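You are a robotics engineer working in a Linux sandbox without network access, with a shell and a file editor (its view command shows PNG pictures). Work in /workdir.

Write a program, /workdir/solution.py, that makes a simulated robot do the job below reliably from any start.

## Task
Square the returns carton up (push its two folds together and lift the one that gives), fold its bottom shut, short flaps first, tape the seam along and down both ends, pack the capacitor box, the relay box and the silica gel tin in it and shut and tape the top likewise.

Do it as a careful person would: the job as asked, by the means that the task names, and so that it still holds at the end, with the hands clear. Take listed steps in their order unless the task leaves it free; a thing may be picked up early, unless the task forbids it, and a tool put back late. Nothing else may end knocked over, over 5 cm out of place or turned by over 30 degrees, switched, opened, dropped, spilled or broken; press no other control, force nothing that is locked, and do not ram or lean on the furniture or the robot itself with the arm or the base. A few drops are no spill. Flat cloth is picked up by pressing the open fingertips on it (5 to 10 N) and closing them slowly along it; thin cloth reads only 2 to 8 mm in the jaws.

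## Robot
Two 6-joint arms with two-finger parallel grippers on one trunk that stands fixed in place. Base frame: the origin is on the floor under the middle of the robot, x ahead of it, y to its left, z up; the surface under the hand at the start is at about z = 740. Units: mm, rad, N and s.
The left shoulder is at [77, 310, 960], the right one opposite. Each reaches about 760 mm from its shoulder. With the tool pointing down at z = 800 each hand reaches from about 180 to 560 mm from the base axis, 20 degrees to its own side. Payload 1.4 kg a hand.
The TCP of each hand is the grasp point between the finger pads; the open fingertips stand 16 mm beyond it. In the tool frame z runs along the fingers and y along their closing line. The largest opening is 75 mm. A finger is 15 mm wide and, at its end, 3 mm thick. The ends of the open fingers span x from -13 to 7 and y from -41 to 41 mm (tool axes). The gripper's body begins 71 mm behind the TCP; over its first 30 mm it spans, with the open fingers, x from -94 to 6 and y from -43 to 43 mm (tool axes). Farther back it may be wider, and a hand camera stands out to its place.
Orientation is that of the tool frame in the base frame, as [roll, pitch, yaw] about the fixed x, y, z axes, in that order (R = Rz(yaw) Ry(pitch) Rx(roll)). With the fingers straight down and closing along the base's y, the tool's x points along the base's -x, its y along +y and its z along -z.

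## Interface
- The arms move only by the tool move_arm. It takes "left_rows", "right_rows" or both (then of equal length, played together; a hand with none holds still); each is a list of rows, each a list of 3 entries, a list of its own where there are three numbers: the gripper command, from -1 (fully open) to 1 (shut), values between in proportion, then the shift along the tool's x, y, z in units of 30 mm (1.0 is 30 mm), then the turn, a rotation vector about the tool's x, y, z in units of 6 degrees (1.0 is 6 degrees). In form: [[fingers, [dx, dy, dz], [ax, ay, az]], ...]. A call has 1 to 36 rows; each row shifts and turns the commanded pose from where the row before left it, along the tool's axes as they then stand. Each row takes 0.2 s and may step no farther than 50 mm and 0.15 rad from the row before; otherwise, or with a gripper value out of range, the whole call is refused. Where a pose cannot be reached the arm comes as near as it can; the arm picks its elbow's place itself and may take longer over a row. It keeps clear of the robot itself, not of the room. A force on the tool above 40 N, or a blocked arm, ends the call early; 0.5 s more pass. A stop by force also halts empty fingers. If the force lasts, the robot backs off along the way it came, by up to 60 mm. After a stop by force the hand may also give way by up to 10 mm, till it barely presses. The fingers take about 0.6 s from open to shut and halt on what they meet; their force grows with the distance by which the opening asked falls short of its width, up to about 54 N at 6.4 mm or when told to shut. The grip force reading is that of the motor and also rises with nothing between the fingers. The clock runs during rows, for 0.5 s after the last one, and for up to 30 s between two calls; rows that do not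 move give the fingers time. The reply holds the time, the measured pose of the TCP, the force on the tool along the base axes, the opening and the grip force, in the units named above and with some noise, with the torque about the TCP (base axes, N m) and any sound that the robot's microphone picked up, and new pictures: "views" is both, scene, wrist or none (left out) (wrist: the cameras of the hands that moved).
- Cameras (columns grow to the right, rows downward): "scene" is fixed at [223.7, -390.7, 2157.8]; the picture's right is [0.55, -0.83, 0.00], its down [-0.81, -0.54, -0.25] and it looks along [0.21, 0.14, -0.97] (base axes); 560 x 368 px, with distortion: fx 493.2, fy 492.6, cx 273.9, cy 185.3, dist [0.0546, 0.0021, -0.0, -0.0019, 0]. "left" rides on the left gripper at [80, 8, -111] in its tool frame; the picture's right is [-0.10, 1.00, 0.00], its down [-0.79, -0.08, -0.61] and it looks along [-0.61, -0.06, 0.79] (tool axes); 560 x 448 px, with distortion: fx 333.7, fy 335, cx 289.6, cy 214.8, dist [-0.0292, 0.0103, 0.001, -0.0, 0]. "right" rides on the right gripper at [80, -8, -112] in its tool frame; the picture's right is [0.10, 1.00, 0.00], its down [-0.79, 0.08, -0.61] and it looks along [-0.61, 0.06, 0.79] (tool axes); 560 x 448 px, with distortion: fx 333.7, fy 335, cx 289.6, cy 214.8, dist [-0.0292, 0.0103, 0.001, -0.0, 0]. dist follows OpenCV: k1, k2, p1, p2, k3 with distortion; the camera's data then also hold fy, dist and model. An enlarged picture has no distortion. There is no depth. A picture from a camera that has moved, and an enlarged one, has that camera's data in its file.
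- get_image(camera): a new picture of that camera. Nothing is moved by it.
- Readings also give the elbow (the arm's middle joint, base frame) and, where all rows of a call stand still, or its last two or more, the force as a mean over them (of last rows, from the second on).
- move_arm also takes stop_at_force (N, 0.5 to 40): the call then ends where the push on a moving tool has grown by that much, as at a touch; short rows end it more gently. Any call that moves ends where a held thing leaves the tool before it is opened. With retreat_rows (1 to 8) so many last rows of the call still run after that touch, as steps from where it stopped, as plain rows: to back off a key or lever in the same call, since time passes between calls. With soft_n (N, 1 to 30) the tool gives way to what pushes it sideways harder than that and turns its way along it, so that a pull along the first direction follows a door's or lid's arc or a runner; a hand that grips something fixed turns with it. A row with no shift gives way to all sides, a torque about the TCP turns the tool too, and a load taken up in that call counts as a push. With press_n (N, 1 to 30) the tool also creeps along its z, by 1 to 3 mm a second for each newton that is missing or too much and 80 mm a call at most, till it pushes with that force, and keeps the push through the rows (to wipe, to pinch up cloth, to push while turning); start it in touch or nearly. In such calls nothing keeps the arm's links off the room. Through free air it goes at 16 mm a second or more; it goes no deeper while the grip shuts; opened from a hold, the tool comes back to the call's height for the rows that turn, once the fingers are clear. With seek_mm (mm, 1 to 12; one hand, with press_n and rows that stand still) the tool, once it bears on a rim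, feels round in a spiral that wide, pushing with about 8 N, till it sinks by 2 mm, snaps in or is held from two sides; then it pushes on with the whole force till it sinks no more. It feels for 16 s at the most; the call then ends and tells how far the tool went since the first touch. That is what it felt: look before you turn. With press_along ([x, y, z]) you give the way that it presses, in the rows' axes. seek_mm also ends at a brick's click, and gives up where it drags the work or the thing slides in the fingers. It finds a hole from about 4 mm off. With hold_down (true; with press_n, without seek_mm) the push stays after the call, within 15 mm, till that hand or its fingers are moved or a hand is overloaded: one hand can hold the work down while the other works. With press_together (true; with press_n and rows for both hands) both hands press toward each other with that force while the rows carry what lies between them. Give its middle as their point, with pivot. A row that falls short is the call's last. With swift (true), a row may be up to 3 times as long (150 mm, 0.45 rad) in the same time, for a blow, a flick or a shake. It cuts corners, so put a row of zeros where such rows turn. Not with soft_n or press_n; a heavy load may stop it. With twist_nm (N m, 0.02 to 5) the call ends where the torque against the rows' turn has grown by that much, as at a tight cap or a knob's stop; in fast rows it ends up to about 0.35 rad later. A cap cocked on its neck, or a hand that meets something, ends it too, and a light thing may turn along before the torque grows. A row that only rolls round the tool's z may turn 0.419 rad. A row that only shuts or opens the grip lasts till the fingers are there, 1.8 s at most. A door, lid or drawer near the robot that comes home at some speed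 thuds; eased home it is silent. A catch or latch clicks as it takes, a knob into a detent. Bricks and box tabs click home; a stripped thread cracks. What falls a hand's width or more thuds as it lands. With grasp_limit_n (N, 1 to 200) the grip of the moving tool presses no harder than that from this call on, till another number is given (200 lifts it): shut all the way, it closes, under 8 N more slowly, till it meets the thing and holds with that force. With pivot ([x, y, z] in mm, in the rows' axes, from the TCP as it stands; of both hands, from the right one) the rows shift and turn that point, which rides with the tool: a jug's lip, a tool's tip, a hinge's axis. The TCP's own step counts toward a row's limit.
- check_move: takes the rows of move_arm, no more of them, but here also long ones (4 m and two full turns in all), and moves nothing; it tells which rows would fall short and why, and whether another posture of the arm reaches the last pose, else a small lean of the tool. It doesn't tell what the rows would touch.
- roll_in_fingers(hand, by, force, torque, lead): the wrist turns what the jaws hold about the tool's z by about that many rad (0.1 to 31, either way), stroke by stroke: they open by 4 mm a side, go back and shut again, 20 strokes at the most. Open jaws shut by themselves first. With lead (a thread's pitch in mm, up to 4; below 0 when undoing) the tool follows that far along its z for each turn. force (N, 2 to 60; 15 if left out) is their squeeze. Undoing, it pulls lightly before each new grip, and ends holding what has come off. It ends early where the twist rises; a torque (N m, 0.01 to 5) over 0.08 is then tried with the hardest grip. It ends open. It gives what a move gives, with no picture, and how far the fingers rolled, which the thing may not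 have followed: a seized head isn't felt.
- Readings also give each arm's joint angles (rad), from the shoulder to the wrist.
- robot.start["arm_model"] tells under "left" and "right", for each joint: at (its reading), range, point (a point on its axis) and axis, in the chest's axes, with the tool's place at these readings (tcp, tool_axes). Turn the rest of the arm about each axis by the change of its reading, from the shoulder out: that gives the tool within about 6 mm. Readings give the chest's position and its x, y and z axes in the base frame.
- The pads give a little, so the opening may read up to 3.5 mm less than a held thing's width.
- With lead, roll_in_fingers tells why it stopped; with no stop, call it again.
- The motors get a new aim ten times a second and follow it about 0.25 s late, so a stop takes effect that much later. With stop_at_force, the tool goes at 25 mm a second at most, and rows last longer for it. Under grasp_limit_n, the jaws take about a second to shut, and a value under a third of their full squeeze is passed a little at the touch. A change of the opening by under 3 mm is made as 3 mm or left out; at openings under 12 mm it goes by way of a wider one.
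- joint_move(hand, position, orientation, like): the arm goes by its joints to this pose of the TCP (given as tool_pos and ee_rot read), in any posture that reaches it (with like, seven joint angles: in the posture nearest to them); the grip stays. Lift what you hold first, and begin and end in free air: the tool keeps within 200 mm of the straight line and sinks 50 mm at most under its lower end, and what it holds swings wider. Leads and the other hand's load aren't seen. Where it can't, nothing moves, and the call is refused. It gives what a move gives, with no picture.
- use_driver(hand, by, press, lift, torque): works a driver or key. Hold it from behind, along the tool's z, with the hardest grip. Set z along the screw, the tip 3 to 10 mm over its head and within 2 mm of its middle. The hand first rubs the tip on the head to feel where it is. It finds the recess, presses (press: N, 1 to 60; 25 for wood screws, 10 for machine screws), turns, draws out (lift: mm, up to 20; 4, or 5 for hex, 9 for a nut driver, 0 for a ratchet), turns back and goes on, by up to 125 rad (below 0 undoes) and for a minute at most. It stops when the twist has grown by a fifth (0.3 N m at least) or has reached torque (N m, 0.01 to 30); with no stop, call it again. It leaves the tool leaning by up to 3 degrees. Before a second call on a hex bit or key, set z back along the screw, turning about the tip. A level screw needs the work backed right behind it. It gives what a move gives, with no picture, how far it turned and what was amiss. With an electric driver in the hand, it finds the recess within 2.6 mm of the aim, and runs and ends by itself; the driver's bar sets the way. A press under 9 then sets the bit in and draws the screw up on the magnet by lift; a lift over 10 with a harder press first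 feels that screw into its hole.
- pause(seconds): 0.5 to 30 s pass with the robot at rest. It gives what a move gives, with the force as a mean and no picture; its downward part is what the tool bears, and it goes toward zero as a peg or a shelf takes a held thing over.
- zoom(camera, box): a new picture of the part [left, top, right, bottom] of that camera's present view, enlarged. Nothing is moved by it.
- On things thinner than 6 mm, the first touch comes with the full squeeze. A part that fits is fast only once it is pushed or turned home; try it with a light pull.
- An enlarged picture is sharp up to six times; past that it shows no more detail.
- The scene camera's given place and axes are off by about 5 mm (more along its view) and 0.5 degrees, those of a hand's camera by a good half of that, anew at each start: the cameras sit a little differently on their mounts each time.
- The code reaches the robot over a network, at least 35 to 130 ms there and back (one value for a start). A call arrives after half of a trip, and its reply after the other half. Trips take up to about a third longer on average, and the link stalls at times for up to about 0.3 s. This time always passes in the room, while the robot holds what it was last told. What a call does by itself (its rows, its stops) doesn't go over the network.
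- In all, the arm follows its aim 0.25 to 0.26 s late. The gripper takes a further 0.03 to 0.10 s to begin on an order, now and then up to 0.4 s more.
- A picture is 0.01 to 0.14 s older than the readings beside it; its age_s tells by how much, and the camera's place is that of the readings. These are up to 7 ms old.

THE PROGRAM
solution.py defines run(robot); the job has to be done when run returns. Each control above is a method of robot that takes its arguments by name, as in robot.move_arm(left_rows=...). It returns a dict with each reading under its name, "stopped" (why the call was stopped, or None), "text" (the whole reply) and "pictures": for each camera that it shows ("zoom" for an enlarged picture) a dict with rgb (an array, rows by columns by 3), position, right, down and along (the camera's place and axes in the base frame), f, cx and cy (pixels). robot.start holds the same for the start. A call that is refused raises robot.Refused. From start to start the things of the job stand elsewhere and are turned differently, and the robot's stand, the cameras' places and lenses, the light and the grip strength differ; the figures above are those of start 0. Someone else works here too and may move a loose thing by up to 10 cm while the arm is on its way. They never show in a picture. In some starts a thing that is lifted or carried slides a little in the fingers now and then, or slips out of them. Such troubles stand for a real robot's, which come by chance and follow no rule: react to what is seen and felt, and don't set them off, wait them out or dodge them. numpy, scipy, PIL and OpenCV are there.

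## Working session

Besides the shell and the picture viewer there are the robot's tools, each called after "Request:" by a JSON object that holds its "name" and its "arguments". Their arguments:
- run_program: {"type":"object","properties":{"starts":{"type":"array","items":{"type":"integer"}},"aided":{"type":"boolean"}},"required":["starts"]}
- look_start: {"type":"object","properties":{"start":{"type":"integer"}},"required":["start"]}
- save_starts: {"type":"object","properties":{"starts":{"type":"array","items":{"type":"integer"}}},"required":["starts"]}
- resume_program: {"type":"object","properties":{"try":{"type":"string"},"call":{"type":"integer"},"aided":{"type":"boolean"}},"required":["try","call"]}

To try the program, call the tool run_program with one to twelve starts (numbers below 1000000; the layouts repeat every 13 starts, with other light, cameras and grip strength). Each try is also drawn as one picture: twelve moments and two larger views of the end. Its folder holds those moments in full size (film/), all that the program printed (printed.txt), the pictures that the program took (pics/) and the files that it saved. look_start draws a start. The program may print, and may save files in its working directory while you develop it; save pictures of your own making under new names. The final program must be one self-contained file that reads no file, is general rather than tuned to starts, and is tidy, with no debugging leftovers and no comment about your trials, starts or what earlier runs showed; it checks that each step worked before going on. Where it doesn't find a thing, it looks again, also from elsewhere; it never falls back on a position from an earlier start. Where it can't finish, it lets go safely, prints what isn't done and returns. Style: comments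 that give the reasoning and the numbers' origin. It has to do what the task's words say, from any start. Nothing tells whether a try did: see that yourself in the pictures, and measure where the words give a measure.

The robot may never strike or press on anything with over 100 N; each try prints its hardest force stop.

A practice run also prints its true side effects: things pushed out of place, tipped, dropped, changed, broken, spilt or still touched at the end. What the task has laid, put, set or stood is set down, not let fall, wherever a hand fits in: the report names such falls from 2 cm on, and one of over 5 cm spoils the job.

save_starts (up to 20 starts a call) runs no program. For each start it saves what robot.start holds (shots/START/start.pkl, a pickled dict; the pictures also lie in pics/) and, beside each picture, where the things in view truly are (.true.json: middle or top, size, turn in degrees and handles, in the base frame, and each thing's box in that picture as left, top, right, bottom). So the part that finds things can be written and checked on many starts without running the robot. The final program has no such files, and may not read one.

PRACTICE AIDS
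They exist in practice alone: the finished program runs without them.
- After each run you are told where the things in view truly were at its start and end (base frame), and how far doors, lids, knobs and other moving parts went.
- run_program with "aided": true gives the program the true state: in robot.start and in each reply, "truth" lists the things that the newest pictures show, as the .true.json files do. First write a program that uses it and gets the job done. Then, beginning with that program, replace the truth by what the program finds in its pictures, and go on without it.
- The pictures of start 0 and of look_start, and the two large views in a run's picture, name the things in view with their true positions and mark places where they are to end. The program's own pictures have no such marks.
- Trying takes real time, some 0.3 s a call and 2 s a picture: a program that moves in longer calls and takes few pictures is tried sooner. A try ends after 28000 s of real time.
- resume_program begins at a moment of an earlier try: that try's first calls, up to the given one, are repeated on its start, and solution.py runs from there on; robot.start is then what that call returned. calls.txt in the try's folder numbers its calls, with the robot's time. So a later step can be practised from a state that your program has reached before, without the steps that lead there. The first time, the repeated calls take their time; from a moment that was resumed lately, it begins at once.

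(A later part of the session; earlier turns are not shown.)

```bash
cd /workdir; cat src/d_pictures.py
```

```text
# ----------------------------------------------------------------------------- pictures
class View:
    """A picture, freed of distortion, with its camera."""

    def __init__(self, picture, cast=vec(0, 0, 0)):
        self.position = vec(*picture["position"])
        self.axes = np.c_[picture["right"], picture["down"], picture["along"]]
        self.K = vec([picture["f"], 0, picture["cx"]], [0, picture.get("fy", picture["f"]), picture["cy"]], [0, 0, 1])
        self.rgb = np.ascontiguousarray(picture["rgb"])
        if "dist" in picture:
            self.rgb = cv2.undistort(self.rgb, self.K, vec(*picture["dist"]))
        self.size, self.cast = vec(*self.rgb.shape[1::-1]), cast.astype(np.float32)
        self.hidden = np.zeros(self.rgb.shape[:2], bool)  # where the arms are in the way

    def carried(self, start, end):
        """The same picture, with its camera taken along from one pose of the hand to another."""
        view, R = copy.copy(self), end[1] @ start[1].T
        view.position, view.axes = end[0] + R @ (self.position - start[0]), R @ self.axes
        return view

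    def pixels(self, points):
        p = (points - self.position) @ self.axes @ self.K.T
        return p[..., :2] / np.maximum(p[..., 2:], 1.0)

    def sees(self, points):
        p = self.pixels(points)
        column, row = np.moveaxis(np.clip(p, 0, self.size - 1).astype(int), -1, 0)
        return ((p >= 0) & (p <= self.size - 1)).all(-1) & ~self.hidden[row, column]

    def on_level(self, pixels, z):
        """Where the rays through these pixels meet the level z."""
        rays = np.concatenate([pixels, np.ones_like(pixels[..., :1])], -1) @ np.linalg.inv(self.K).T @ self.axes.T
        return self.position + rays * (z - self.position[2]) / rays[..., 2:]

    def sample(self, image, points):
        p = self.pixels(points).astype(np.float32)
        return cv2.remap(image.astype(np.float32), p[..., 0], p[..., 1], cv2.INTER_LINEAR)

    def tones(self, blur=0.8):
        """log(red / green), log(blue / green), log(green). A colour cast only shifts these."""
        light = np.log(cv2.GaussianBlur(self.rgb.astype(np.float32), (0, 0), blur) + 4)
        return np.dstack([light[..., 0] - light[..., 1], light[..., 2] - light[..., 1], light[..., 1]]) - self.cast

    def drawn(self, solids, balls=((), ())):
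        """Where convex solids (given by their corners) and balls lie in the picture."""
        mask = np.zeros(self.rgb.shape[:2], np.uint8)
        for points in solids:
            hull = cv2.convexHull(np.int32(np.clip(self.pixels(points), -9000, 9000) * 16))
            cv2.fillConvexPoly(mask, hull, 1, shift=4)
        for centre, radius in zip(*balls):
            depth = (centre - self.position) @ self.axes[:, 2]
            if depth > 2 * radius:
                cv2.circle(mask, np.int32(self.pixels(centre)).tolist(), int(radius * self.K[0, 0] / depth), 1, -1)
        return mask


def grid(xs, ys, z=TABLE_Z):
    return np.stack(np.meshgrid(xs, ys, [z], indexing="ij"), -1)[:, :, 0]


def opened(mask, size):
    disc = cv2.getStructuringElement(cv2.MORPH_ELLIPSE, (size, size))
    return cv2.morphologyEx(mask.astype(np.uint8), cv2.MORPH_OPEN, disc) > 0


def blobs(mask, least):
    """The connected parts of a mask that have at least so many pixels, the largest first."""
    count, labels, stats, _ = cv2.connectedComponentsWithStats(mask.astype(np.uint8))
    areas = stats[:, cv2.CC_STAT_AREA]
    return [labels == i for i in np.argsort(-areas) if i and areas[i] >= least]


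# The table as far as the arms work on it, in cells of 4 mm.
CELL = 4.0
MAP = grid(np.arange(140, 820, CELL), np.arange(-800, 500, CELL))
# The tones of the carton's board in a picture whose greys are neutral.
CARD_TONE = vec(0.17, -0.40, 0.0)


def colour_cast(view):
    """What has to be taken from a camera's tones to make greys neutral. The carton is the only
    large tan thing on the table in front of the robot, so it serves as the reference."""
    places = grid(np.arange(200, 640, CELL), np.arange(-480, 150, CELL))
    tones = view.sample(view.tones(), places)[view.sees(places)]
    red, blue, light = tones.T
    card = (red - blue > 0.3) & (blue < -0.1) & (red > -0.15) & (red < 0.6) & (light > 4.4)
    if card.sum() < 500:
        raise Trouble("no carton in sight")
    for _ in range(3):
        card = (np.abs(tones - np.median(tones[card], 0)) < vec(0.1, 0.1, 0.4)).all(-1)
    return np.median(tones[card], 0) - CARD_TONE


def colours(view):
    """Masks of the tan board and of the orange tape."""
    red, blue, _ = np.moveaxis(view.tones(), -1, 0)
    scarlet = (red > 0.2) & (blue > -0.45 * red - 0.08)
    orange = (red > 0.15) & (blue < -0.68) & (red < -0.62 * blue)
    return (red > 0.01) & (blue < -0.2) & ~scarlet & ~orange, orange


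def board_mask(view):
    """The carton's board, with any tape on it."""
    return np.logical_or(*colours(view))


def red_mask(view):
    """The gun's red in a hand's picture, where strong light bleaches it to a pale pink."""
    red, blue, light = np.moveaxis(view.tones(), -1, 0)
    return (red > np.interp(light, (5.0, 5.4), (0.22, 0.05))) & (blue > -0.45 * red - 0.06)


def best_of(cost, steps, rounds=2):
    """The offsets, in the order of `steps`, that a simplex search finds to cost least."""
    best = np.zeros(len(steps))
    for scale in 0.3 ** np.arange(rounds):
        simplex = best + np.vstack([0 * best, scale * np.eye(len(steps))])
        best = minimize(lambda x: cost(x * steps), best, method="Nelder-Mead",
                        options=dict(initial_simplex=simplex, xatol=0.03, fatol=np.inf, maxfev=50 * len(steps))).x
    return best * steps


def fit_outline(view, mask, guess, steps):
    """Changes a thing's pose, by the named steps, until its outline covers a mask. Gives the
    thing and its misfit: the area where the two differ, as a share of its own."""
    votes = np.where(view.hidden, 0, np.where(mask, 1, -1)).astype(np.float32)

    def shape(by):
        return guess.moved(**dict(zip(steps, by)))

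    def cost(by):
        return -cv2.sumElems(cv2.bitwise_and(votes, votes, mask=view.drawn(shape(by).outline())))[0]

    thing = shape(best_of(cost, vec(*steps.values())))
    inside = view.drawn(thing.outline()) > 0
    near = cv2.dilate(inside.astype(np.uint8), np.ones((41, 41))) > 0
    wrong = (inside & (votes < 0)).sum() + (near & ~inside & (votes > 0)).sum()
    return thing, (wrong + 1) / ((inside & (votes > 0)).sum() + 1)


def card_patch(view, height):
    """The places, on a level so high above the table, of the largest patch of board."""
    patches = blobs(opened((view.sample(board_mask(view), MAP + height * Z) > 0.5) & (MAP[..., 0] < 760), 7), 800)
    if not patches:
        raise Trouble("the carton is not in sight")
    return MAP[patches[0]]


def guess_flat(view):
    (x, y), (width, length), angle = cv2.minAreaRect(card_patch(view, 10)[:, :2].astype(np.float32))
    return Carton(x, y, wrap(angle + 90 * (width > length), 180), pitch=0, skew=2)


def slot_side(view, flat):
    """The flat carton with its yaw the right way round. The slots between the upper flaps show
    as dark lines 35 mm from the middle, on the side of the short wall."""
    light = view.tones()[..., 2]

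    def depth(carton):
        lines = carton.at(0, 0, 12) + grid(np.arange(-47, -23.0), np.r_[-125:-60:4, 60:125:4], 0) @ [carton.u, carton.v, Z]
        profile = np.median(view.sample(light, lines), 1)
        return np.median(profile) - profile.min()

    return max(flat, flat.but(yaw=wrap(flat.yaw + 180)), key=depth)


def flap_angle(view, carton, side):
    """How far a flap is folded in, or 0 if by under 20 degrees. In its middle, its lit
    face ends in a strong edge against the shaded inside of the carton."""
    angles = np.arange(20, 91, 2)
    flaps = [carton.flap(side, angle) for angle in angles]
    edges = np.array([hinge + 85 * out + np.arange(-26, 27, 4)[:, None] * unit(half) for hinge, half, out, _ in flaps])
    face, beyond = (view.sample(view.tones(), edges + by * carton.flap(side, 0)[3]) for by in (-5, 5))
    red, blue, light = np.median(face, 1).T
    step = np.median(np.abs(face - beyond).max(-1), 1) * ((red - blue > 0.3) & (light > -0.6))
    print("      folded", side, step.max().round(1), angles[step.argmax()])
    return int(angles[step > 0.7 * step.max()].mean()) if step.max() > 0.33 else 0


def tape_along(view, places):
    """For each row of places, 120 mm across a seam, whether the 48 mm tape lies there. In light
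    and in shade it is redder than the board, by 0.75 and more in log(red / blue)."""
    red, blue, _ = np.moveaxis(view.sample(view.tones(), places), -1, 0)
    board = np.median((red - blue)[:, np.r_[:25, -25:0]])
    return (red - blue > board + 0.42).sum(1) > 35


def seam_places(carton):
    """A row of places across the middle of the carton's upper face for each millimetre along it."""
    height = 106 + 83 * (carton.under == OPEN or carton.pitch < 90)
    return carton.at(0, 0, height) + grid(np.arange(-113.0, 114), np.arange(-60.0, 60), 0) @ carton.frame.T


def seam_taped(view, carton):
    """Whether tape covers all the seam. Glare can bleach the tape to the colour of the board, so it is
    the seam that is looked for: where bare, it is a line that is darker by 0.3 than both its sides."""
    light = cv2.blur(view.sample(view.tones(0.6)[..., 2], seam_places(carton)[:, 46:75]), (1, 5))
    line = np.minimum(light[:, :-10], light[:, 10:]) - light[:, 5:-5]
    return (line.max(1) > 0.2).sum() < 3


def pitch_of(view, carton):
    """Which way up the carton is once its bottom is taped; its outline is much the same each way.
    It shows its shaded inside, or an evenly lit face, with or without the tape's two edges."""
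    tones = cv2.blur(view.sample(view.tones(), seam_places(carton.but(pitch=-90))), (1, 15))
    steps = np.linalg.norm(tones[:, 6:] - tones[:, :-6], axis=-1).mean(0)
    low, high = np.percentile(tones[:, np.r_[:20, -20:0], 2], (8, 92))
    if low > -0.35 and high - low < 0.25 and np.minimum(steps[:-48], steps[48:]).max() > 0.07:
        return -90
    face = carton.at(0, -30 * (carton.pitch == 0), 183) + grid(np.arange(-100.0, 101, 4), np.arange(-64.0, 65, 4), 0) @ carton.frame.T
    low, high = np.percentile(view.sample(view.tones()[..., 2], face), (8, 92))
    return 0 if low > -0.35 and high - low < 0.25 else 90


def board_edge(view):
    """Pixels along the outline of the flat carton in a hand's picture, where strong light bleaches
    the board to a pale yellow. Only those count that lie on a sharp edge and on the convex hull."""
    tones = view.tones()
    red, blue, light = np.moveaxis(tones, -1, 0)
    board = colours(view)[0] | (light > 5.35) & (red > -0.012) & (blue < -0.06)
    patches = blobs(opened(board & ~view.hidden, 5), 3000)
    if not patches:
        return np.zeros((0, 2))
    patch = np.any(patches, 0)
    hull = cv2.fillConvexPoly(np.zeros(patch.shape, np.uint8), cv2.convexHull(cv2.findNonZero(np.uint8(patch))), 1)
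    clear = cv2.erode(np.uint8(~view.hidden), np.ones((15, 15)), borderValue=0) > 0
    sharp = np.linalg.norm(np.gradient(tones, axis=(0, 1)), axis=(0, 3)) > 0.02
    rim = patch & (cv2.erode(np.uint8(patch), np.ones((3, 3))) == 0) & (cv2.erode(hull, np.ones((7, 7))) == 0)
    return np.argwhere(rim & clear & sharp)[::5, ::-1].astype(float)


def outside(view, pixels, points):
    """How far pixels lie outside the outline of a flat convex solid, in pixels, more or less."""
    rays, places = points - view.position, view.on_level(pixels, TABLE_Z)
    shadow = (view.position + rays * (TABLE_Z - view.position[2]) / rays[:, 2:])[:, :2]
    sides = ConvexHull(shadow).equations
    return (places[:, :2] @ sides[:, :2].T + sides[:, 2]).max(1) * view.K[0, 0] / np.linalg.norm(places - view.position, axis=1)


def fit_joints(shots, flat):
    """The joint errors that make the flat carton fit the hands' pictures ({hand: [(view, pose as read)]}),
    and the carton where the hands find it. Gives also the median misfit, in pixels."""
    # How large the unknowns usually are: of each arm the joints' errors and its camera's shift and turn,
    # as fitted to many pictures; the scene camera's error in x, y and yaw; the blur of the edges.
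    usual = np.r_[2 * (0.6, 0.8, 0.8, 2.5, 2.2, 2.3, 3, 3, 3, 0.35, 0.35, 0.35), 12, 12, 0.6, 1]
    data = [(i, hand, view, pose, inverse(hand, *pose)[0], board_edge(view)) for i, hand in enumerate(HANDS) for view, pose in shots[hand]]

    def misfits(unknowns):
        arms, (x, y, yaw, blur) = unknowns[:24].reshape(2, 4, 3), unknowns[24:]
        points = flat.moved(x=x, y=y, yaw=yaw).outline().reshape(-1, 3)
        for i, hand, view, pose, q, edge in data:
            p, R = forward(hand, q + arms[i, :2].ravel() * DEG)[:2]
            mounted = p + R @ arms[i, 2], R @ Rotation.from_rotvec(arms[i, 3] * DEG).as_matrix()
            yield outside(view.carried(pose, mounted), edge, points) - blur

    def cost(scaled, within):
        # Neighbouring pixels share their errors, so that some 60 of them tell as much as one.
        misfit = np.concatenate(list(misfits(scaled * usual)))
        return np.r_[0.13 * misfit / np.sqrt(1 + (misfit / within) ** 2), scaled]

    scaled = 0 * usual
    for within in (40, 10, 3):
        scaled = least_squares(cost, scaled, args=[within], ftol=1e-3, max_nfev=8).x
    found = scaled * usual
    errors = {hand: found[12 * i:12 * i + 6] * DEG for i, hand in enumerate(HANDS)}
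    return errors, flat.moved(x=found[24], y=found[25]), np.median(np.abs(np.concatenate([[99], *misfits(found)])))


def match_gun(view):
    """The gun that best fits the red in a picture, either way up, and its misfit."""
    places = grid(np.arange(100, 1000, CELL), np.arange(-950, 200, CELL), TABLE_Z + 48)
    red = red_mask(view)
    votes = np.float32(np.where(view.sample(red, places) > 0.5, 1, -0.6) * view.sees(places))
    fits = []
    for side in (1, -1):
        matches = []
        for yaw in range(-180, 180, 10):
            shape = np.zeros((81, 81), np.float32)
            for part in Gun(0, 0, yaw, side).outline():
                cv2.fillConvexPoly(shape, cv2.convexHull(np.int32(part[:, 1::-1] / CELL + 40.5)), 1)
            _, score, _, (j, i) = cv2.minMaxLoc(cv2.filter2D(votes, -1, shape, borderType=cv2.BORDER_CONSTANT))
            matches.append((score, *places[i, j, :2], yaw))
        fits.append(fit_outline(view, red, Gun(*max(matches)[1:], side), dict(x=5, y=5, yaw=4)))
    return min(fits, key=lambda fit: fit[1])


def edge_tensor(tones, seen):
    """Products of a picture's slopes, from which the strength of an edge in any direction follows.
    Strong slopes count no more than clear ones."""
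    slopes = np.stack(np.gradient(tones, axis=(0, 1)), -1) * seen[..., None, None]
    tensor = np.einsum("ijca,ijcb->ijab", slopes, slopes)[..., [0, 0, 1], [0, 1, 1]]
    return np.float32(tensor / (tensor[..., :1] + tensor[..., 2:] + 0.03 ** 2))


def edge_strength(tensor, a, b):
    """From 0 to 1, for edges whose unit normals are (a, b) along the picture's rows and columns."""
    return (tensor * np.stack([a * a, 2 * a * b, b * b], -1)).sum(-1) ** 2


def good_colour(name, tones):
    red, blue, _ = np.moveaxis(tones, -1, 0)
    return np.clip((blue - red - 0.12) / 0.2 if name == "relay box" else 1.8 - np.hypot(red, blue) / 0.16, 0, 1)


def match_rim(view, guess, reach, cell, spin=10):
    """Looks from above for a good within `reach` and `spin` of a guess: an edge all round its top face,
    with the right colour just inside. Gives the best match and its score, from 0 to 1."""
    span = np.arange(-reach - 110, reach + 110, cell)
    places = guess.top + grid(span, span, 0)
    scale = view.K[0, 0] / np.linalg.norm(guess.top - view.position)
    tones, seen = view.sample(view.tones(max(0.6, 0.7 * cell * scale)), places), view.sees(places)
    tensor, colour = edge_tensor(tones, seen), np.float32(good_colour(guess.name, tones) * seen)
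    if guess.name == "capacitor box" and seen.any():
        # The white box is brighter than what is round it, unless that too is bleached (5.55 is full scale).
        colour *= np.clip((tones[..., 2] - min(np.median(tones[seen, 2]), 5.1 - view.cast[2])) / 0.3, 0, 1)

    def at(image, points):
        cells = np.float32((points - places[0, 0]) / cell)
        return cv2.remap(image, cells[..., 1], cells[..., 0], cv2.INTER_LINEAR)

    def scores(tops, yaw):
        points, normals = guess.moved(yaw=yaw).rim()
        points = tops[:, None] + points
        sides = edge_strength(at(tensor, points), *normals.T[:2]).reshape(-1, 4, 8).mean(-1)
        return (0.7 * sides.mean(1) + 0.3 * sides.min(1)) * (0.25 + 0.75 * at(colour, points - 3 * normals).mean(1))

    # Only the places with most of the right colour round them are tried.
    likely = cv2.blur(colour, (int(60 / cell),) * 2) + 1e-3 * seen - 2 * (np.abs(places - guess.top).max(-1) > reach)
    tops = places.reshape(-1, 3)[np.argsort(-likely, None)[:min(8000, int(2 * reach / cell) ** 2)]]
    yaws = [0] if guess.round else range(-spin, spin + 1, 4)
    rough = np.array([scores(tops, yaw) for yaw in yaws])
    i, j = np.unravel_index(rough.argmax(), rough.shape)
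    x, y, yaw = best_of(lambda by: -scores(tops[[j]] + vec(*by[:2], 0), yaws[i] + by[2])[0], vec(cell, cell, 2))
    top = tops[j] + vec(x, y, 0)
    return Good(guess.name, top, guess.yaw + yaws[i] + yaw), scores(top[None], yaws[i] + yaw)[0]


def match_solid(view, guess, reach=34):
    """Looks from near by for a good close to a guess, by all those of its edges that are in sight: its top face
    alone is too easily taken for its foot or its label. Gives the best match and its score, from 0 to 1."""
    tones, toward = view.tones(1.5), unit(view.position - guess.top)
    tensor = edge_tensor(1.5 * tones, ~view.hidden)
    maps = np.float32(np.dstack([tensor, good_colour(guess.name, tones)]))

    def at(pixels):
        return cv2.remap(maps, *np.moveaxis(np.float32(pixels), -1, 0), cv2.INTER_LINEAR)

    def scores(tops, yaw):
        good = guess.moved(yaw=yaw)
        (rim, normals), (points, ways) = good.rim(), good.edges(view.position)
        pixels = view.pixels(tops[:, None] + points)
        across, down = (view.pixels(guess.top + points + ways) - view.pixels(guess.top + points)).T
        edges = edge_strength(at(pixels)[..., :3], across / np.hypot(across, down), -down / np.hypot(across, down))
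        edges = np.where(view.sees(tops[:, None] + points), edges, 0.4)
        colour = at(view.pixels(tops[:, None] + rim - 3 * normals))[..., 3].mean(1)
        off = tops - guess.top
        return edges.mean(1) * (0.5 + 0.5 * colour) - (off[:, 2] / 45) ** 2 - (off ** 2).sum(1) / 150 ** 2

    span = np.arange(-reach, reach + 1, 2)
    tops = np.vstack([guess.top + grid(span, span, 0).reshape(-1, 3) + nearer * toward for nearer in (-10, -5, 0, 5, 10)])
    yaws = [0] if guess.round else range(-9, 10, 3)
    rough = np.array([scores(tops, yaw) for yaw in yaws])
    i, j = np.unravel_index(rough.argmax(), rough.shape)
    x, y, nearer, yaw = best_of(lambda by: -scores(tops[[j]] + vec(*by[:2], 0) + by[2] * toward, yaws[i] + by[3])[0], vec(1, 1, 3, 1.5))
    top = tops[j] + vec(x, y, 0) + nearer * toward
    return Good(guess.name, top, guess.yaw + yaws[i] + yaw), scores(top[None], yaws[i] + yaw)[0]


class Table:
    """Where the table's mat is bare, and what stands up behind the work."""

    def __init__(self, view, carton):
        self.bare = np.ones(MAP.shape[:2], bool)  # until it is seen not to be
        self.edge = 0
        self.update(view, carton)
        # The near edge: the first row of the map that is mostly mat.
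        counts = (self.bare & view.sees(MAP)).sum(1)
        self.edge = np.argmax(counts > 0.6 * np.percentile(counts, 80))
        self.near = min(MAP[self.edge, 0, 0], 370)
        # What reaches in from behind (the leaflet on its stand) may be as tall as that, 280 mm.
        self.tall = []
        for part in blobs(self.update(view, carton) & (MAP[..., 0] > 560) & (np.abs(MAP[..., 1] + 285) < 415), 300):
            if part[-3:].any():
                middle, size, angle = cv2.minAreaRect(MAP[part][:, :2].astype(np.float32))
                self.tall.append(box((*middle, TABLE_Z + 140), (*size, 280), turn(Z, angle * DEG)))

    def update(self, view, carton):
        """Takes in what a picture shows beside the carton. Gives the places that are taken."""
        red, blue, light = np.moveaxis(view.sample(view.tones(1.5), MAP), -1, 0)
        behind = view.sample(view.drawn([carton.outline().reshape(-1, 3)]) | view.hidden, MAP) > 0
        seen = view.sees(MAP) & ~(cv2.dilate(behind.astype(np.uint8), np.ones((7, 7))) > 0)
        # The mat is green, though glare may bleach it nearly white.
        green = (red + blue < np.interp(light, (-0.3, -0.1), (-0.15, -0.06))) & (red < 0.04) & (blue < -0.03)
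        self.bare[seen] = green[seen]
        taken = ~self.bare
        taken[:self.edge] = False
        taken = np.any([np.zeros_like(taken), *blobs(opened(taken, 6), 80)], 0)
        outside, inside = (cv2.distanceTransform(m.astype(np.uint8), cv2.DIST_L2, 5) for m in (~taken, taken))
        self.gaps = CELL * (outside - inside)
        return taken

    def gap(self, points):
        """The distance from these places to the nearest that was not bare (below 0 inside those)."""
        cells = np.round((points[..., :2] - MAP[0, 0, :2]) / CELL).astype(int)
        i, j = np.moveaxis(np.clip(cells, 0, np.array(self.gaps.shape) - 1), -1, 0)
        return self.gaps[i, j]
```

```bash
cd /workdir; cat src/f_job.py src/j_job.py; cat dev/har.py
```

```text
# ----------------------------------------------------------------------------- the job
# Places (x, y, yaw) where both hands reach all round the carton, for folding and packing and for
# taping. The best comes first; the others lie ever farther to the right, away from the goods.
FOLD_SPOTS = np.linspace((450, -190, 5), (420, -265, -1), 16)
TAPE_SPOTS = np.linspace((450, -180, 39), (385, -245, 39), 14)
# The wrist can only hold the gun upright if it has taken it with the camera toward the head,
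# and for that the gun has to lie like this.
GUN_READY, TAPING = Gun(430, -530, 50), Grasp(15, 1)
# Where the arm reaches all the way as it turns the gun over, end over end.
FLIP_FROM, FLIP_TO = Gun(425, -555, 108, -1), Gun(440, -490, -35)


class Bench:
    """What is known about the things on the table, and the ways to look at and shift the carton."""

    def __init__(self, robot):
        self.arms = Arms(robot)
        self.eyes = Eyes(self.arms)
        self.carton = self.table = self.gun = self.gun_home = None
        self.goods = {}  # those still on the table, by name; None for one that has not been found
        self.held = {}  # hand: the thing as it lay when it was picked up, and the hand's hold on it
        self.trial = 0  # how often the present step has failed
        self.missed = 0 * Z  # where a hand last looked for a thing in vain

    @staticmethod
    def expect(condition, trouble):
        if not condition:
            raise Trouble(trouble)

    def confirm(self, seen, where, name):
        """A hand that does not see what it is about to take has it looked for anew.
        If it is then found in the same place, it was only glare that hid it."""
        again, self.missed = np.linalg.norm(where - self.missed) < 15, where * (not seen)
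        self.expect(seen or again, "the %s is not where it was" % name)

    def others(self):
        """All that stands on the table besides the carton, as boxes."""
        things = [thing for thing in (self.gun, *self.goods.values()) if thing]
        held = [thing for thing, _ in self.held.values()]
        return self.table.tall + [b for thing in things if thing not in held for b in thing.boxes()]

    def boxes(self):
        return self.others() + self.carton.boxes()

    def gap(self, points):
        """How far places on the table are from all else that is on it."""
        level = points * vec(1, 1, 0) + (TABLE_Z + 20) * Z
        return np.minimum(self.table.gap(points), box_gaps((level, 0), self.others()))

    def survey(self):
        """The joints' errors put a fingertip off by up to 3 cm, and the scene camera's a thing by up to 2 cm.
        The flat carton, seen by all three cameras, tells both. Then the other things are looked for."""
        arms, eyes = self.arms, self.eyes
        unknown = [box((500, 0, TABLE_Z), (700, 1600, 160)), box((850, -100, 880), (400, 800, 280))]
        in_use = grid(np.arange(260, 720, 50), np.arange(-720, 350, 50))
        eyes.make_way(in_use, unknown)
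        eyes.cast = eyes.cast + colour_cast(eyes.view())
        flat = eyes.flat()
        shots = {hand: eyes.shots(hand, flat, unknown) for hand in HANDS}
        eyes.make_way(in_use, unknown)
        self.expect(eyes.flat().off(flat) < 8, "the carton has been moved")
        errors, self.carton, misfit = (dict(left=vec(1, 1, -1, -5, 3, 3) * DEG, right=vec(-1, 0, 1, 4, -3, 3) * DEG), flat, 0) if MOCK else fit_joints(shots, flat)
        print("      joints", errors["left"] / DEG, errors["right"] / DEG, self.carton.middle - flat.middle, misfit)
        self.expect(misfit < 2.5, "the hands' pictures of the carton do not agree")
        eyes.shift = eyes.shift + self.carton.middle - flat.middle
        for hand in HANDS:
            arms.correct(hand, errors[hand])
        view = eyes.view()
        self.table = Table(view, self.carton)
        for name in ("relay box", "capacitor box", "silica gel tin"):
            self.goods[name] = self.spot_good(view, name)
        self.find_gun()

    def spot_good(self, view, name):
        floor = box((self.table.near - 200, 0, TABLE_Z + 45), (400, 1600, 2))  # glare on it can pass for a white box
        return self.eyes.good(view, name, self.boxes() + [floor])

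    def find_gun(self):
        """The scene camera may not take in the gun's corner of the table, so the right hand looks: first
        where the gun was, then farther out, where it may have fallen. Any glimpse of it is followed up."""
        places = (500, -560), (680, -560), (720, -400), (450, -690), (370, -520), (780, -680), (650, -200)
        spots = ([self.gun.centre] if self.gun else []) + [vec(x, y, TABLE_Z) for x, y in places]
        boxes = self.boxes() + [box((600, -600, TABLE_Z), (700, 500, 130))]

        def glimpses():
            for spot in spots:
                yield spot
                if spot is spots[1]:
                    gun, misfit = match_gun(self.eyes.view())
                    yield from [gun.centre] * int(misfit < 1)

        for spot in glimpses():
            for _ in range(3):
                view = self.eyes.peer("right", spot, Z, boxes, [250])
                gun, misfit = match_gun(view)
                if misfit < 0.4 and np.linalg.norm(gun.centre - spot) < 130 and all(view.sees(part).mean() > 0.45 for part in gun.outline()):
                    self.gun = gun
                    return
                if misfit > 1:
                    break
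                spot = gun.centre
        raise Trouble("the tape gun is not to be found")

    def look(self, *other_states, **steps):
        """Finds the carton again, with the hands out of the way."""
        self.eyes.make_way(self.carton.outline(), self.boxes())
        carton, misfit, view = self.eyes.carton([self.carton, *other_states], self.others(), **steps)
        if misfit > 0.3:
            raise Trouble("the carton is not in the shape that it should have")
        self.carton = carton
        self.table.update(view, carton)
        return view

    def still_there(self, within=12):
        """Whether the carton is where it was, as far as the arms let it be seen."""
        view = self.eyes.about(self.carton, 45, self.others())
        seen, misfit = fit_outline(view, board_mask(view), self.carton, dict(x=6, y=6))
        return np.linalg.norm(seen.middle - self.carton.middle) < within and misfit < 0.5

    def placed(self, carton, spots):
        """This carton at each of the spots, and well on the table."""
        return [carton.but(x=max(x, self.table.near + 110), y=y, yaw=yaw) for x, y, yaw in spots]

    def free_spot(self, carton, spots=FOLD_SPOTS, enough=20):
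        return max(self.placed(carton, spots), key=lambda carton: min(self.gap(carton.rim()).min(), enough))

    @staticmethod
    def touches(carton):
        """Where fingertips may press the carton to shift it, in its own frame: (place, push,
        orientations of the hand), and the pairs of these that go together."""
        leans = list(itertools.product((0, -22, 22), (0, -25, 25)))
        if carton.skew < 35:  # anywhere on top of the flat carton, but well apart
            R = np.array([turn(X, a * DEG) @ turn(Y, b * DEG) @ down(heading) for a, b in leans for heading in range(0, 360, 45)])
            touches = [(vec(u, v, 10), -Z, R) for u in range(-160, 161, 80) for v in (-100, 0, 100)]
            return touches, [(i, j) for i, j in itertools.permutations(range(len(touches)), 2)
                             if np.linalg.norm(touches[i][0] - touches[j][0]) > 150]
        touches, half = [], vec(124, 89 if carton.pitch else 52, 0)
        for axis, along, sign in itertools.product((X, Y) if carton.pitch else (X,), (0, -0.4, 0.4, -0.75, 0.75), (-1, 1)):
            inward = sign * axis
            # The fingers slant in toward the wall, so that only a tip touches it.
            slant, lean, heading = vec(*itertools.product((24, 38, 52), (0, -22, 22, -45, 45), range(0, 360, 30))).T
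            R = turn(np.cross(inward, Z), slant * DEG) @ turn(inward, lean * DEG) @ down(heading)
            touches.append((half * (along * (X + Y - axis) - inward) + (carton.middle[2] - TABLE_Z + 15) * Z, inward, R))
        return touches, [(i, i ^ 1) for i in range(len(touches))]

    def shove_grips(self, way, tried):
        """The two touches that take the carton as far along a way as the arms can go, as
        {hand: (place, push, orientation)}, and that part of the way. Places that were tried in
        vain count for less."""
        arms, (touches, pairs) = self.arms, self.touches(way[0])
        stages = [(c, out, self.others() + c.boxes()) for c, out in ((way[0], 22), *((c, 0) for c in way))]

        def reach(hand, where, push, R):
            room, score = np.full(len(R), 16.0), np.zeros(len(R))
            for done, (c, out, boxes) in enumerate(stages):
                on = room > 4
                tool = c.frame @ R[on]
                p = c.at(*(where - out * push)) + 8 * Z - tool @ FINGERTIP
                room[on] = np.minimum(room[on], arms.room(hand, p, tool, boxes, 1))
                score = np.where(room > 4, done + room / 20, score)
            # The flat side of a finger holds better on the board than its narrow edge does.
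            pick = np.argmax(score - 0.5 * np.abs(R[:, :, 0] @ push) * (score > 0))
            return score[pick], (where, push, R[pick])

        plans, best = [], {hand: [reach(hand, *touch) for touch in touches] for hand in HANDS}
        for i, j in pairs:
            (a, left), (b, right) = best["left"][i], best["right"][j]
            vain = sum(np.allclose(left[0], where) for where in tried)
            off_middle = np.linalg.norm((left[0] + right[0])[:2]) / 2
            plans.append((min(a, b) * 0.4 ** vain - off_middle / 400, dict(left=left, right=right), way[:int(min(a, b))]))
        for _, grips, part in sorted(plans, key=lambda plan: -plan[0]):
            if len(part) > 1 and ball_gap(*(
                    arms.balls(h, inverse(h, *stack(tip(h, c.frame @ R, c.at(*where)) for c in part))[0], 1)
                    for h, (where, _, R) in grips.items())).min() > 25:
                return grips, part
        return None, []

    def plan_shove(self, goal, tried):
        """Goes straight for the goal; where that gets nowhere, only slides or only turns."""
        now = self.carton
        for slide, spin in ((1, 1), (1, 0), (0, 1)):
            x, y, yaw = slide * (goal.x - now.x), slide * (goal.y - now.y), spin * wrap(goal.yaw - now.yaw)
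            length = np.hypot(x, y) + 4 * abs(yaw)
            way = [now.moved(x=t * x, y=t * y, yaw=t * yaw) for t in np.linspace(0, 1, 2 + int(length / 35))]
            tightest = min(self.gap(now.rim()).min(), 0) - 8
            grips, way = self.shove_grips([*itertools.takewhile(lambda c: self.gap(c.rim()).min() > tightest, way)], tried)
            if way and length > 8:
                return grips, way
        raise Trouble("the hands cannot get at the carton to shift it")

    def both_bear(self, pushes, least):
        """Whether both hands push in these directions, with so much between them. The joints'
        friction shifts a few newtons from one reading to the other."""
        forces = [-self.arms.force(hand) @ push for hand, push in pushes.items()]
        return MOCK or min(forces) > 1.5 and sum(forces) > least

    def slide(self, grips, way):
        """Takes the carton along a way with two fingertips, which press it with 7.5 N.
        They hold on the board better than the board does on the mat."""
        arms, start = self.arms, way[0]
        flat, extra = start.skew < 35, {hand: 0 * Z for hand in HANDS}

        def poses(c, out=0.0, force=0.0):
            return {h: tip(h, c.frame @ R, c.at(*(where - out * push)) + extra[h], force * c.frame @ push)
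                    for h, (where, push, R) in grips.items()}

        arms.travel(poses(start, 22), self.boxes(), dict(left=1, right=1))
        if not self.still_there():
            return
        for hand in HANDS if flat else ():
            level = start.at(*grips[hand][0])[2]
            extra[hand] = (arms.land(hand, level) - level) * Z
        arms.move(poses(start, 0 if flat else 4), poses(start, force=7.5), step=6, settle=3)
        if self.both_bear({h: start.frame @ push for h, (_, push, _) in grips.items()}, 7):
            offsets = {h: arms.point(h) - start.at(*where) for h, (where, _, _) in grips.items()}
            for self.carton in (*way, way[-1]):
                across = self.carton.frame @ unit(grips["left"][0] - grips["right"][0])
                if not arms.move(poses(self.carton, force=7.5), step=10, swing=0.05):
                    break
                # The soft arms trail by a centimetre or two; that is made up for, but not against each other.
                short = {h: self.carton.at(*grips[h][0]) + offsets[h] - arms.point(h) for h in HANDS}
                for hand in HANDS:
                    change = short[hand] + across * (across @ (short[OTHER[hand]] - short[hand])) / 2
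                    if flat:  # downward, a millimetre of the command makes about a newton
                        change[2] = arms.force(hand)[2] - 7.5
                    extra[hand] = np.clip(extra[hand] + 0.6 * change, -30, 30)
            arms.move(poses(self.carton, force=7.5), step=5)
        # The fingertips leave from where they are, so as not to take the carton along.
        for hand, (where, push, _) in grips.items():
            extra[hand] = arms.point(hand) - self.carton.at(*where)
        arms.move(poses(self.carton, 8), poses(self.carton, 28), step=8)

    def drag(self, hand, middle, radius, way, newtons):
        """A thing that the jaws cannot get at is drawn along a way by the fingertips, which press
        on its top within a radius of its middle."""
        arms, bearing = self.arms, np.arctan2(*(middle - shoulder(hand))[1::-1]) / DEG

        def poses(option, up=0.0):
            share, lean, roll = option
            return [tip(hand, down(bearing, lean, 0, roll), middle + share * radius * unit(way) + done * way + (height + up) * Z, -force * Z)
                    for done, height, force in ((0, 35, 0), (0, 0, 0), (0, 0, newtons), (1, 0, newtons), (1, 0, -5), (1, 40, -5))]

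        options = itertools.product((0.5, 1), range(20, 81, 10), (90, -90, 45, -45, 0))
        option = arms.easiest(hand, options, lambda option: poses(option)[:2], self.boxes(), 1, 3)
        arms.travel({hand: poses(option)[0]}, self.boxes(), {hand: 1})
        up = arms.land(hand, middle[2], 60) - middle[2]
        print("   grip", option, up)
        arms.move(*[{hand: pose} for pose in (poses(option, up)[2:] if up > -18 else poses(option)[:1])], step=10)

    def shove(self, goal, will_do):
        """Slides the carton toward a goal, in as many goes as it takes until its place will do."""
        tried = []
        while not will_do(self.carton):
            if len(tried) > 5:
                raise Trouble("the carton could not be brought to where the hands can work on it")
            before = self.carton
            grips, way = self.plan_shove(goal, tried)
            self.slide(grips, way)
            self.look()
            if self.carton.off(way[-1]) > 0.6 * before.off(way[-1]):
                tried.append(grips["left"][0])

    def stands_at(self, carton, spots):
        """Whether the carton is at one of the spots, more exactly so after a failure."""
        return min(map(carton.off, self.placed(carton, spots))) < (20 if self.trial else 28)

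    def bring(self, spots):
        self.shove(self.free_spot(self.carton, spots), lambda carton: self.stands_at(carton, spots))


class Job(Folding, Taping, Packing):
    """The steps of the job, and what is done when one of them fails."""

    def steps(self):
        def shut(end):
            return [("fold the %s's short flaps" % end, self.fold_short_flaps),
                    ("fold the %s's far flap" % end, lambda: self.fold_long_flap(FAR)),
                    ("fold the %s's near flap" % end, lambda: self.fold_long_flap(NEAR)),
                    ("tape the %s" % end, self.tape)]

        return [("find the things", self.survey), ("open the carton", self.square_up), ("stand it up", self.stand_up),
                ("square it up", self.true_up), *shut("bottom"), ("turn it over", self.turn_over),
                *[("pack the " + name, lambda name=name: self.pack(name)) for name in Good.SIZES],
                *shut("top"), ("put the tape gun back", self.return_gun)]

    def back_off(self, hand):
        """Takes a hand straight away from whatever it is near, by the way that frees it best."""
        arms = self.arms
        p, R = arms.pose(hand)
        ways = [length * way for length in (0, 60, 120, 200) for way in (Z, -R[:, 2], unit(Z - R[:, 2]))]

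        def worth(by):
            q, spare = inverse(hand, *stack((p + t * by, R) for t in (0.25, 0.5, 0.75, 1)))
            gaps = arm_gaps(hand, arms.balls(hand, q), self.boxes()).min(-1)
            return min(gaps[-1], 25) + min(gaps.min(), 0) + 1000 * min(spare.min() - 0.02, 0) - 0.02 * np.linalg.norm(by)

        arms.move({hand: (p, R)}, step=10)
        arms.move({hand: (p + max(ways, key=worth), R)}, step=10, stop_at_force=15)

    def let_go(self):
        """Frees both hands. What they carry is set down where it was picked up."""
        arms = self.arms
        arms.wait(1.5)  # jaws that have lost their hold take a second to shut
        for hand in HANDS:
            if hand in self.held and arms.width(hand) < 10:
                del self.held[hand]
                arms.load[hand] = NOTHING
        for hand in sorted(HANDS, key=lambda hand: hand not in self.held):
            if hand not in self.held and arms.grip[hand] > 0 and arms.width(hand) > 1:
                arms.fingers({hand: max(0.6 - arms.width(hand) / 37.5, -1)})
            self.back_off(hand)
        for hand, (thing, hold) in list(self.held.items()):
            arms.travel({hand: thing.pose(hold, 40)}, self.boxes(), step=25)
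            if isinstance(thing, Gun):
                self.put_gun(thing, hold)
            else:
                self.put_good(hand, thing, hold, [thing.pose(hold, 70)])

    def recover(self):
        """Finds out anew where the carton and the gun are."""
        carton = self.carton
        if carton.flaps == carton.under == OPEN and carton.skew > 35:
            self.look(carton.but(pitch=0), carton.but(pitch=90), carton.but(pitch=0, skew=2), skew=8)
        elif carton.skew > 35 and SHUT not in (carton.flaps, carton.under):
            self.look(skew=5)
        else:
            self.look()
        self.find_gun()

    def attempt(self, name, step):
        for self.trial in (0, 1, 2, 3, 4, 4, 4):
            try:
                if self.trial and self.gun:
                    self.let_go()
                    self.recover()
                step()
                return True
            except (Trouble, self.arms.robot.Refused) as trouble:
                print("Trying to %s: %s." % (name, trouble))
        return False

    def stand_back(self):
        if self.gun:
            self.let_go()
            self.eyes.make_way(self.carton.outline(), self.boxes())


def run(robot):
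    job = Job(robot)
    steps = job.steps()
    undone = [name for name, _ in itertools.dropwhile(lambda step: job.attempt(*step), steps)]
    job.attempt("stand back", job.stand_back)
    print("Not done: %s." % ", ".join(undone) if undone else "The carton is packed and taped.")
# development harness for the real program: logging, pictures, truth comparison, checkpoints
from dbg import *
import dbg,time,traceback
from lay import layout
class Counter:
    def __init__(s,robot,n=0):s.robot,s.n,s.start=robot,n,robot.start;s.Refused=getattr(robot,'Refused',RuntimeError)
    def __getattr__(s,k):
        f=getattr(s.robot,k)
        def g(**a):s.n+=1;return f(**a)
        return g
WATCH=set();J=[None];NP=[0];VERB=[1]
def pic(view,name,things=(),marks=()):
    im=view.rgb[:,:,::-1].copy()
    if view.hidden.any():
        m=view.hidden.astype(np.uint8);im[cv2.dilate(m,np.ones((3,3)))>m]=(255,255,0)
    for th in things:
        m=view.drawn(th.outline() if hasattr(th,'outline') else [th.top+th.rim()[0]]);im[cv2.dilate(m,np.ones((3,3)))>m]=(255,0,0)
    for p in marks:cv2.circle(im,np.int32(view.pixels(p)).tolist(),3,(0,0,255),-1)
    NP[0]+=1;f=f'v{NP[0]:03d}_{name}';cv2.imwrite(f+'.jpg',im);pickle.dump(view,open(f+'.pkl','wb'));return f
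def desc(c):
    if isinstance(c,Carton):return f'C({c.x:.0f},{c.y:.0f},y{c.yaw:.0f},p{c.pitch:.0f},s{c.skew:.0f})'
    if isinstance(c,Gun):return f'G({c.x:.0f},{c.y:.0f},y{c.yaw:.0f})'
    if isinstance(c,Good):return f'{c.name[:3]}({np.round(c.top).astype(int)},y{c.yaw:.0f})'
    return str(c)
def tstate(tag=''):
    a=J[0].arms
    if MOCK:return
    t=truth(a);o=[]
    for n,x in sorted(t.items()):
        if 'now' in x:
            if abs(x['now'])>=4 and n!='back wall' and not(n=='right wall' and 'left wall' in t):o.append(''.join(w[0] for w in n.replace('back','k').split()).upper()+f"={x['now']:.0f}")
        elif n=='carton':
            o.append(f"{np.array(x['centre']).astype(int)} y{x['yaw']+90:.0f} t{x['tilt']}")
            th=t['left wall']['now'] if 'left wall' in t else t['right wall']['now'] if 'right wall' in t else 180-t['back wall']['now'] if 'back wall' in t else 90
            u=turn(Z,x['yaw']*DEG)@X;v=np.cross(Z,u);c=vec(*x['centre'])
            if x['tilt']<20:o.append(f"mid={np.round(c+85*np.cos(th*DEG)*u)[:2]}")
            else:
                e=85*np.cos(th*DEG)*u+87*np.sin(th*DEG)*v;e2=85*np.cos(th*DEG)*u-87*np.sin(th*DEG)*v;m=J[0].carton.middle
                o.append(f"mid={np.round(min(c+e,c+e2,key=lambda p:np.linalg.norm((p-m)[:2])))[:2]}")
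        elif n in Good.SIZES and (J[0].carton.under==SHUT or tag=='end'):o.append(f"{n[:3]}{np.array(x['centre']).astype(int)}y{x['yaw']:.0f}t{x['tilt']}")
        elif 'tape' in n and 'gun' not in n:o.append(str(x))
        elif 'gun' in n and isinstance(J[0].held.get('right',[0])[0],Gun):o.append(f"gun{np.round((vec(*x['centre'])-J[0].carton.at(0,0,J[0].carton.top()))@J[0].carton.frame)} y{x['yaw']:.0f} t{x['tilt']}")
    if t:print('   T',tag,*o)
    return t
_fit=fit_outline;LAST=[None]
def fit2(view,mask,guess,steps):
    r=_fit(view,mask,guess,steps)
    if LAST[0] is not view:print('   fit',pic(view,'fit',[r[0]]),desc(r[0]),f'{r[1]:.3f}')
    LAST[0]=view;return r
dbg.fit_outline=fit2
_rim=match_rim
def rim2(view,guess,reach,*a,**k):
    r=_rim(view,guess,reach,*a,**k)
    if reach<200:print('   rim',pic(view,'rim',[r[0]]),desc(r[0]),f'{r[1]:.2f}')
    return r
dbg.match_rim=rim2
_sol=match_solid
def sol2(view,guess,*a):
    if MOCK:return guess,1.
    r=_sol(view,guess,*a);print('   solid',pic(view,'solid',[r[0]]),desc(guess),desc(r[0]),f'{r[1]:.2f}');return r
dbg.match_solid=sol2
def traced(cls,name,after=None):
    f=getattr(cls,name)
    def g(s,*a,**k):
        r=f(s,*a,**k)
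        if after:after(s,r,a)
        return r
    setattr(cls,name,g)
if MOCK:
    Eyes.carton=lambda s,g,o,**k:(g[0].but(skew=float(os.environ.get('SK',70))) if g[0].skew==70 else g[0],0.,None);dbg.flap_angle=lambda v,c,s:c.flaps[s];dbg.pitch_of=lambda v,c:c.pitch;dbg.seam_taped=lambda *a:True;dbg.tape_along=lambda *a:[1];_r2=rim2;dbg.match_rim=lambda v,g,reach,*a:(g,1.) if reach==14 else _r2(v,g,reach,*a);traced(Bench,'survey',lambda s,r,a:setattr(Table,'update',lambda *a:None));Bench.still_there=lambda s:True;Eyes.off_seam=lambda s,c,r:(c,0);Job.mind_gun=lambda s:0;Job.mind_flaps=lambda *s:0;Bench.find_gun=lambda s:setattr(s,'gun',s.gun or Gun(496,-468,-12));_f2=fit2;dbg.fit_outline=lambda v,m,g,st:(g,0.) if isinstance(g,Gun) else _f2(v,m,g,st)
traced(Bench,'look',lambda s,r,a:(print(f'  look t={s.arms.reading["clock"]:.0f}',desc(s.carton)),tstate()))
traced(Bench,'plan_shove',lambda s,r,a:print('  shove',desc(a[0]),'->',desc(r[1][-1]),[(g[0].round(),g[2][:,2].round(1)) for g in r[0].values()]))
dbg.DEBUG=lambda v,*m:pic(v,'tip',marks=m)
dbg.PINCH=PINCH=[30]
def SNAP(j,cam='scene',things=(),marks=(),r=260):
    if MOCK:return
    v=j.eyes.around(j.carton.at(0,0,180),r) if cam=='scene' else j.eyes.from_hand(cam)
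    v.hidden[:]=False;print('   snap',pic(v,cam,things,marks));return v
dbg.SNAP=SNAP
def _mv(s,r,a):
    if sys._getframe(2).f_code.co_name=="go":return
    if VERB[0]:one(s,f'  {sys._getframe(2).f_code.co_name}:{sys._getframe(2).f_lineno}'+('' if r in(True,None) else ' STOP'),list(a[0]) if isinstance(a[0],dict) else HANDS)
    if VERB[0]>1 or sys._getframe(2).f_code.co_name in WATCH:tstate()
traced(Arms,'land',lambda s,r,a:print('   land',a[0],round(r)))
for n in('move','fingers'):traced(Arms,n,_mv)
import gt,re;Gun.side=1
def _go(s,r,a):
    o='';A=s.arms
    if not MOCK and 'go' in WATCH:
        t=truth(A);g=[x for n,x in t.items() if 'gun' in n]
        if g and 'carton' in t:o=gt.line(g[0],t['carton'],{n:x['now'] for n,x in t.items() if 'now' in x},*A.pose('right'),s.carton.middle,s.carton.yaw,TAPING.axes,TAPING.at)
    I=lambda v:str(np.round(v).astype(int).tolist()).replace(' ','')
    print('     @',I(a[-1][:3]),'sh',I(r),'F',I(A.force('right')@s.carton.frame+4.5*Z),'t',I(s.trim),'e',I(s.error),'rip',A.sounds.count('rip'),re.sub(r'\[ +','[',re.sub(' +',' ',o)))
traced(Strip,'go',_go)
def find_ck(st):
    best=None
    for f in glob.glob('/workdir/runs/*/ck_*.idx'):
        v=np.loadtxt(f);d=abs(v[0]-st['clock'])*.3+np.abs(v[1:]-np.r_[st['left_tool_pos'],st['right_tool_pos']]).max()
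        if best is None or d<best[0]:best=d,f
    print('ck',best);return best[1][:-3]+'pkl'
def go(robot,verb=1,first=None,last=None,extra=()):
    """runs the job's steps with checkpoints; resumes at the checkpoint named in dev/resume.txt"""
    quiet();VERB[0]=verb;r=Counter(robot);k0=0
    if robot.start['clock']>1 or MOCK and os.environ.get('CK'):
        f=os.environ.get('CK') or find_ck(robot.start)
        job,r.n,k0,NP[0]=pickle.load(open(f,'rb'));JOINT_ERRORS.update(job.__dict__.get('JE',{}));job.arms.robot=r;print('resumed',f,robot.start['clock'],job.arms.reading['clock'])
        for k,v in dict(held={},trial=0,gun_home=None,missed=0*Z).items():job.__dict__.setdefault(k,v)
        job.arms.__dict__.setdefault('unsure',set());job.table.__dict__.setdefault('near',MAP[job.table.edge,0,0])
        if MOCK:robot.r=dict(job.arms.reading);Table.update=lambda *a:None
    else:job=Job(r)
    J[0]=job;t0=time.time()
    for i,(name,f) in enumerate(job.steps()):
        if i<(k0 if first is None else first):continue
        if i:
            job.JE=dict(JOINT_ERRORS);job.arms.robot=None;rd=job.arms.reading;job.arms.reading={k:v for k,v in rd.items() if k not in('pictures','truth')}
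            pickle.dump((job,r.n,i,NP[0]),open(f'ck_{i}.pkl','wb'));job.arms.robot=r
            np.savetxt(f'ck_{i}.idx',np.r_[rd['clock'],rd['left_tool_pos'],rd['right_tool_pos']])
        if last is not None and i>last:break
        print(f'== {i} {name} call={r.n} t={job.arms.reading["clock"]:.0f} real={time.time()-t0:.0f} cpu={time.process_time():.0f}')
        try:ok=job.attempt(name,f)
        except Exception as e:
            print('FAILED',name,repr(e));traceback.print_exc(file=sys.stdout,limit=-3);ok=False
        if not ok:print('GAVE UP',name);tstate();job.attempt('stand back',job.stand_back);break
    else:job.stand_back();print('DONE')
    print('END t=%.0f'%job.arms.reading['clock']);tstate('end')
```

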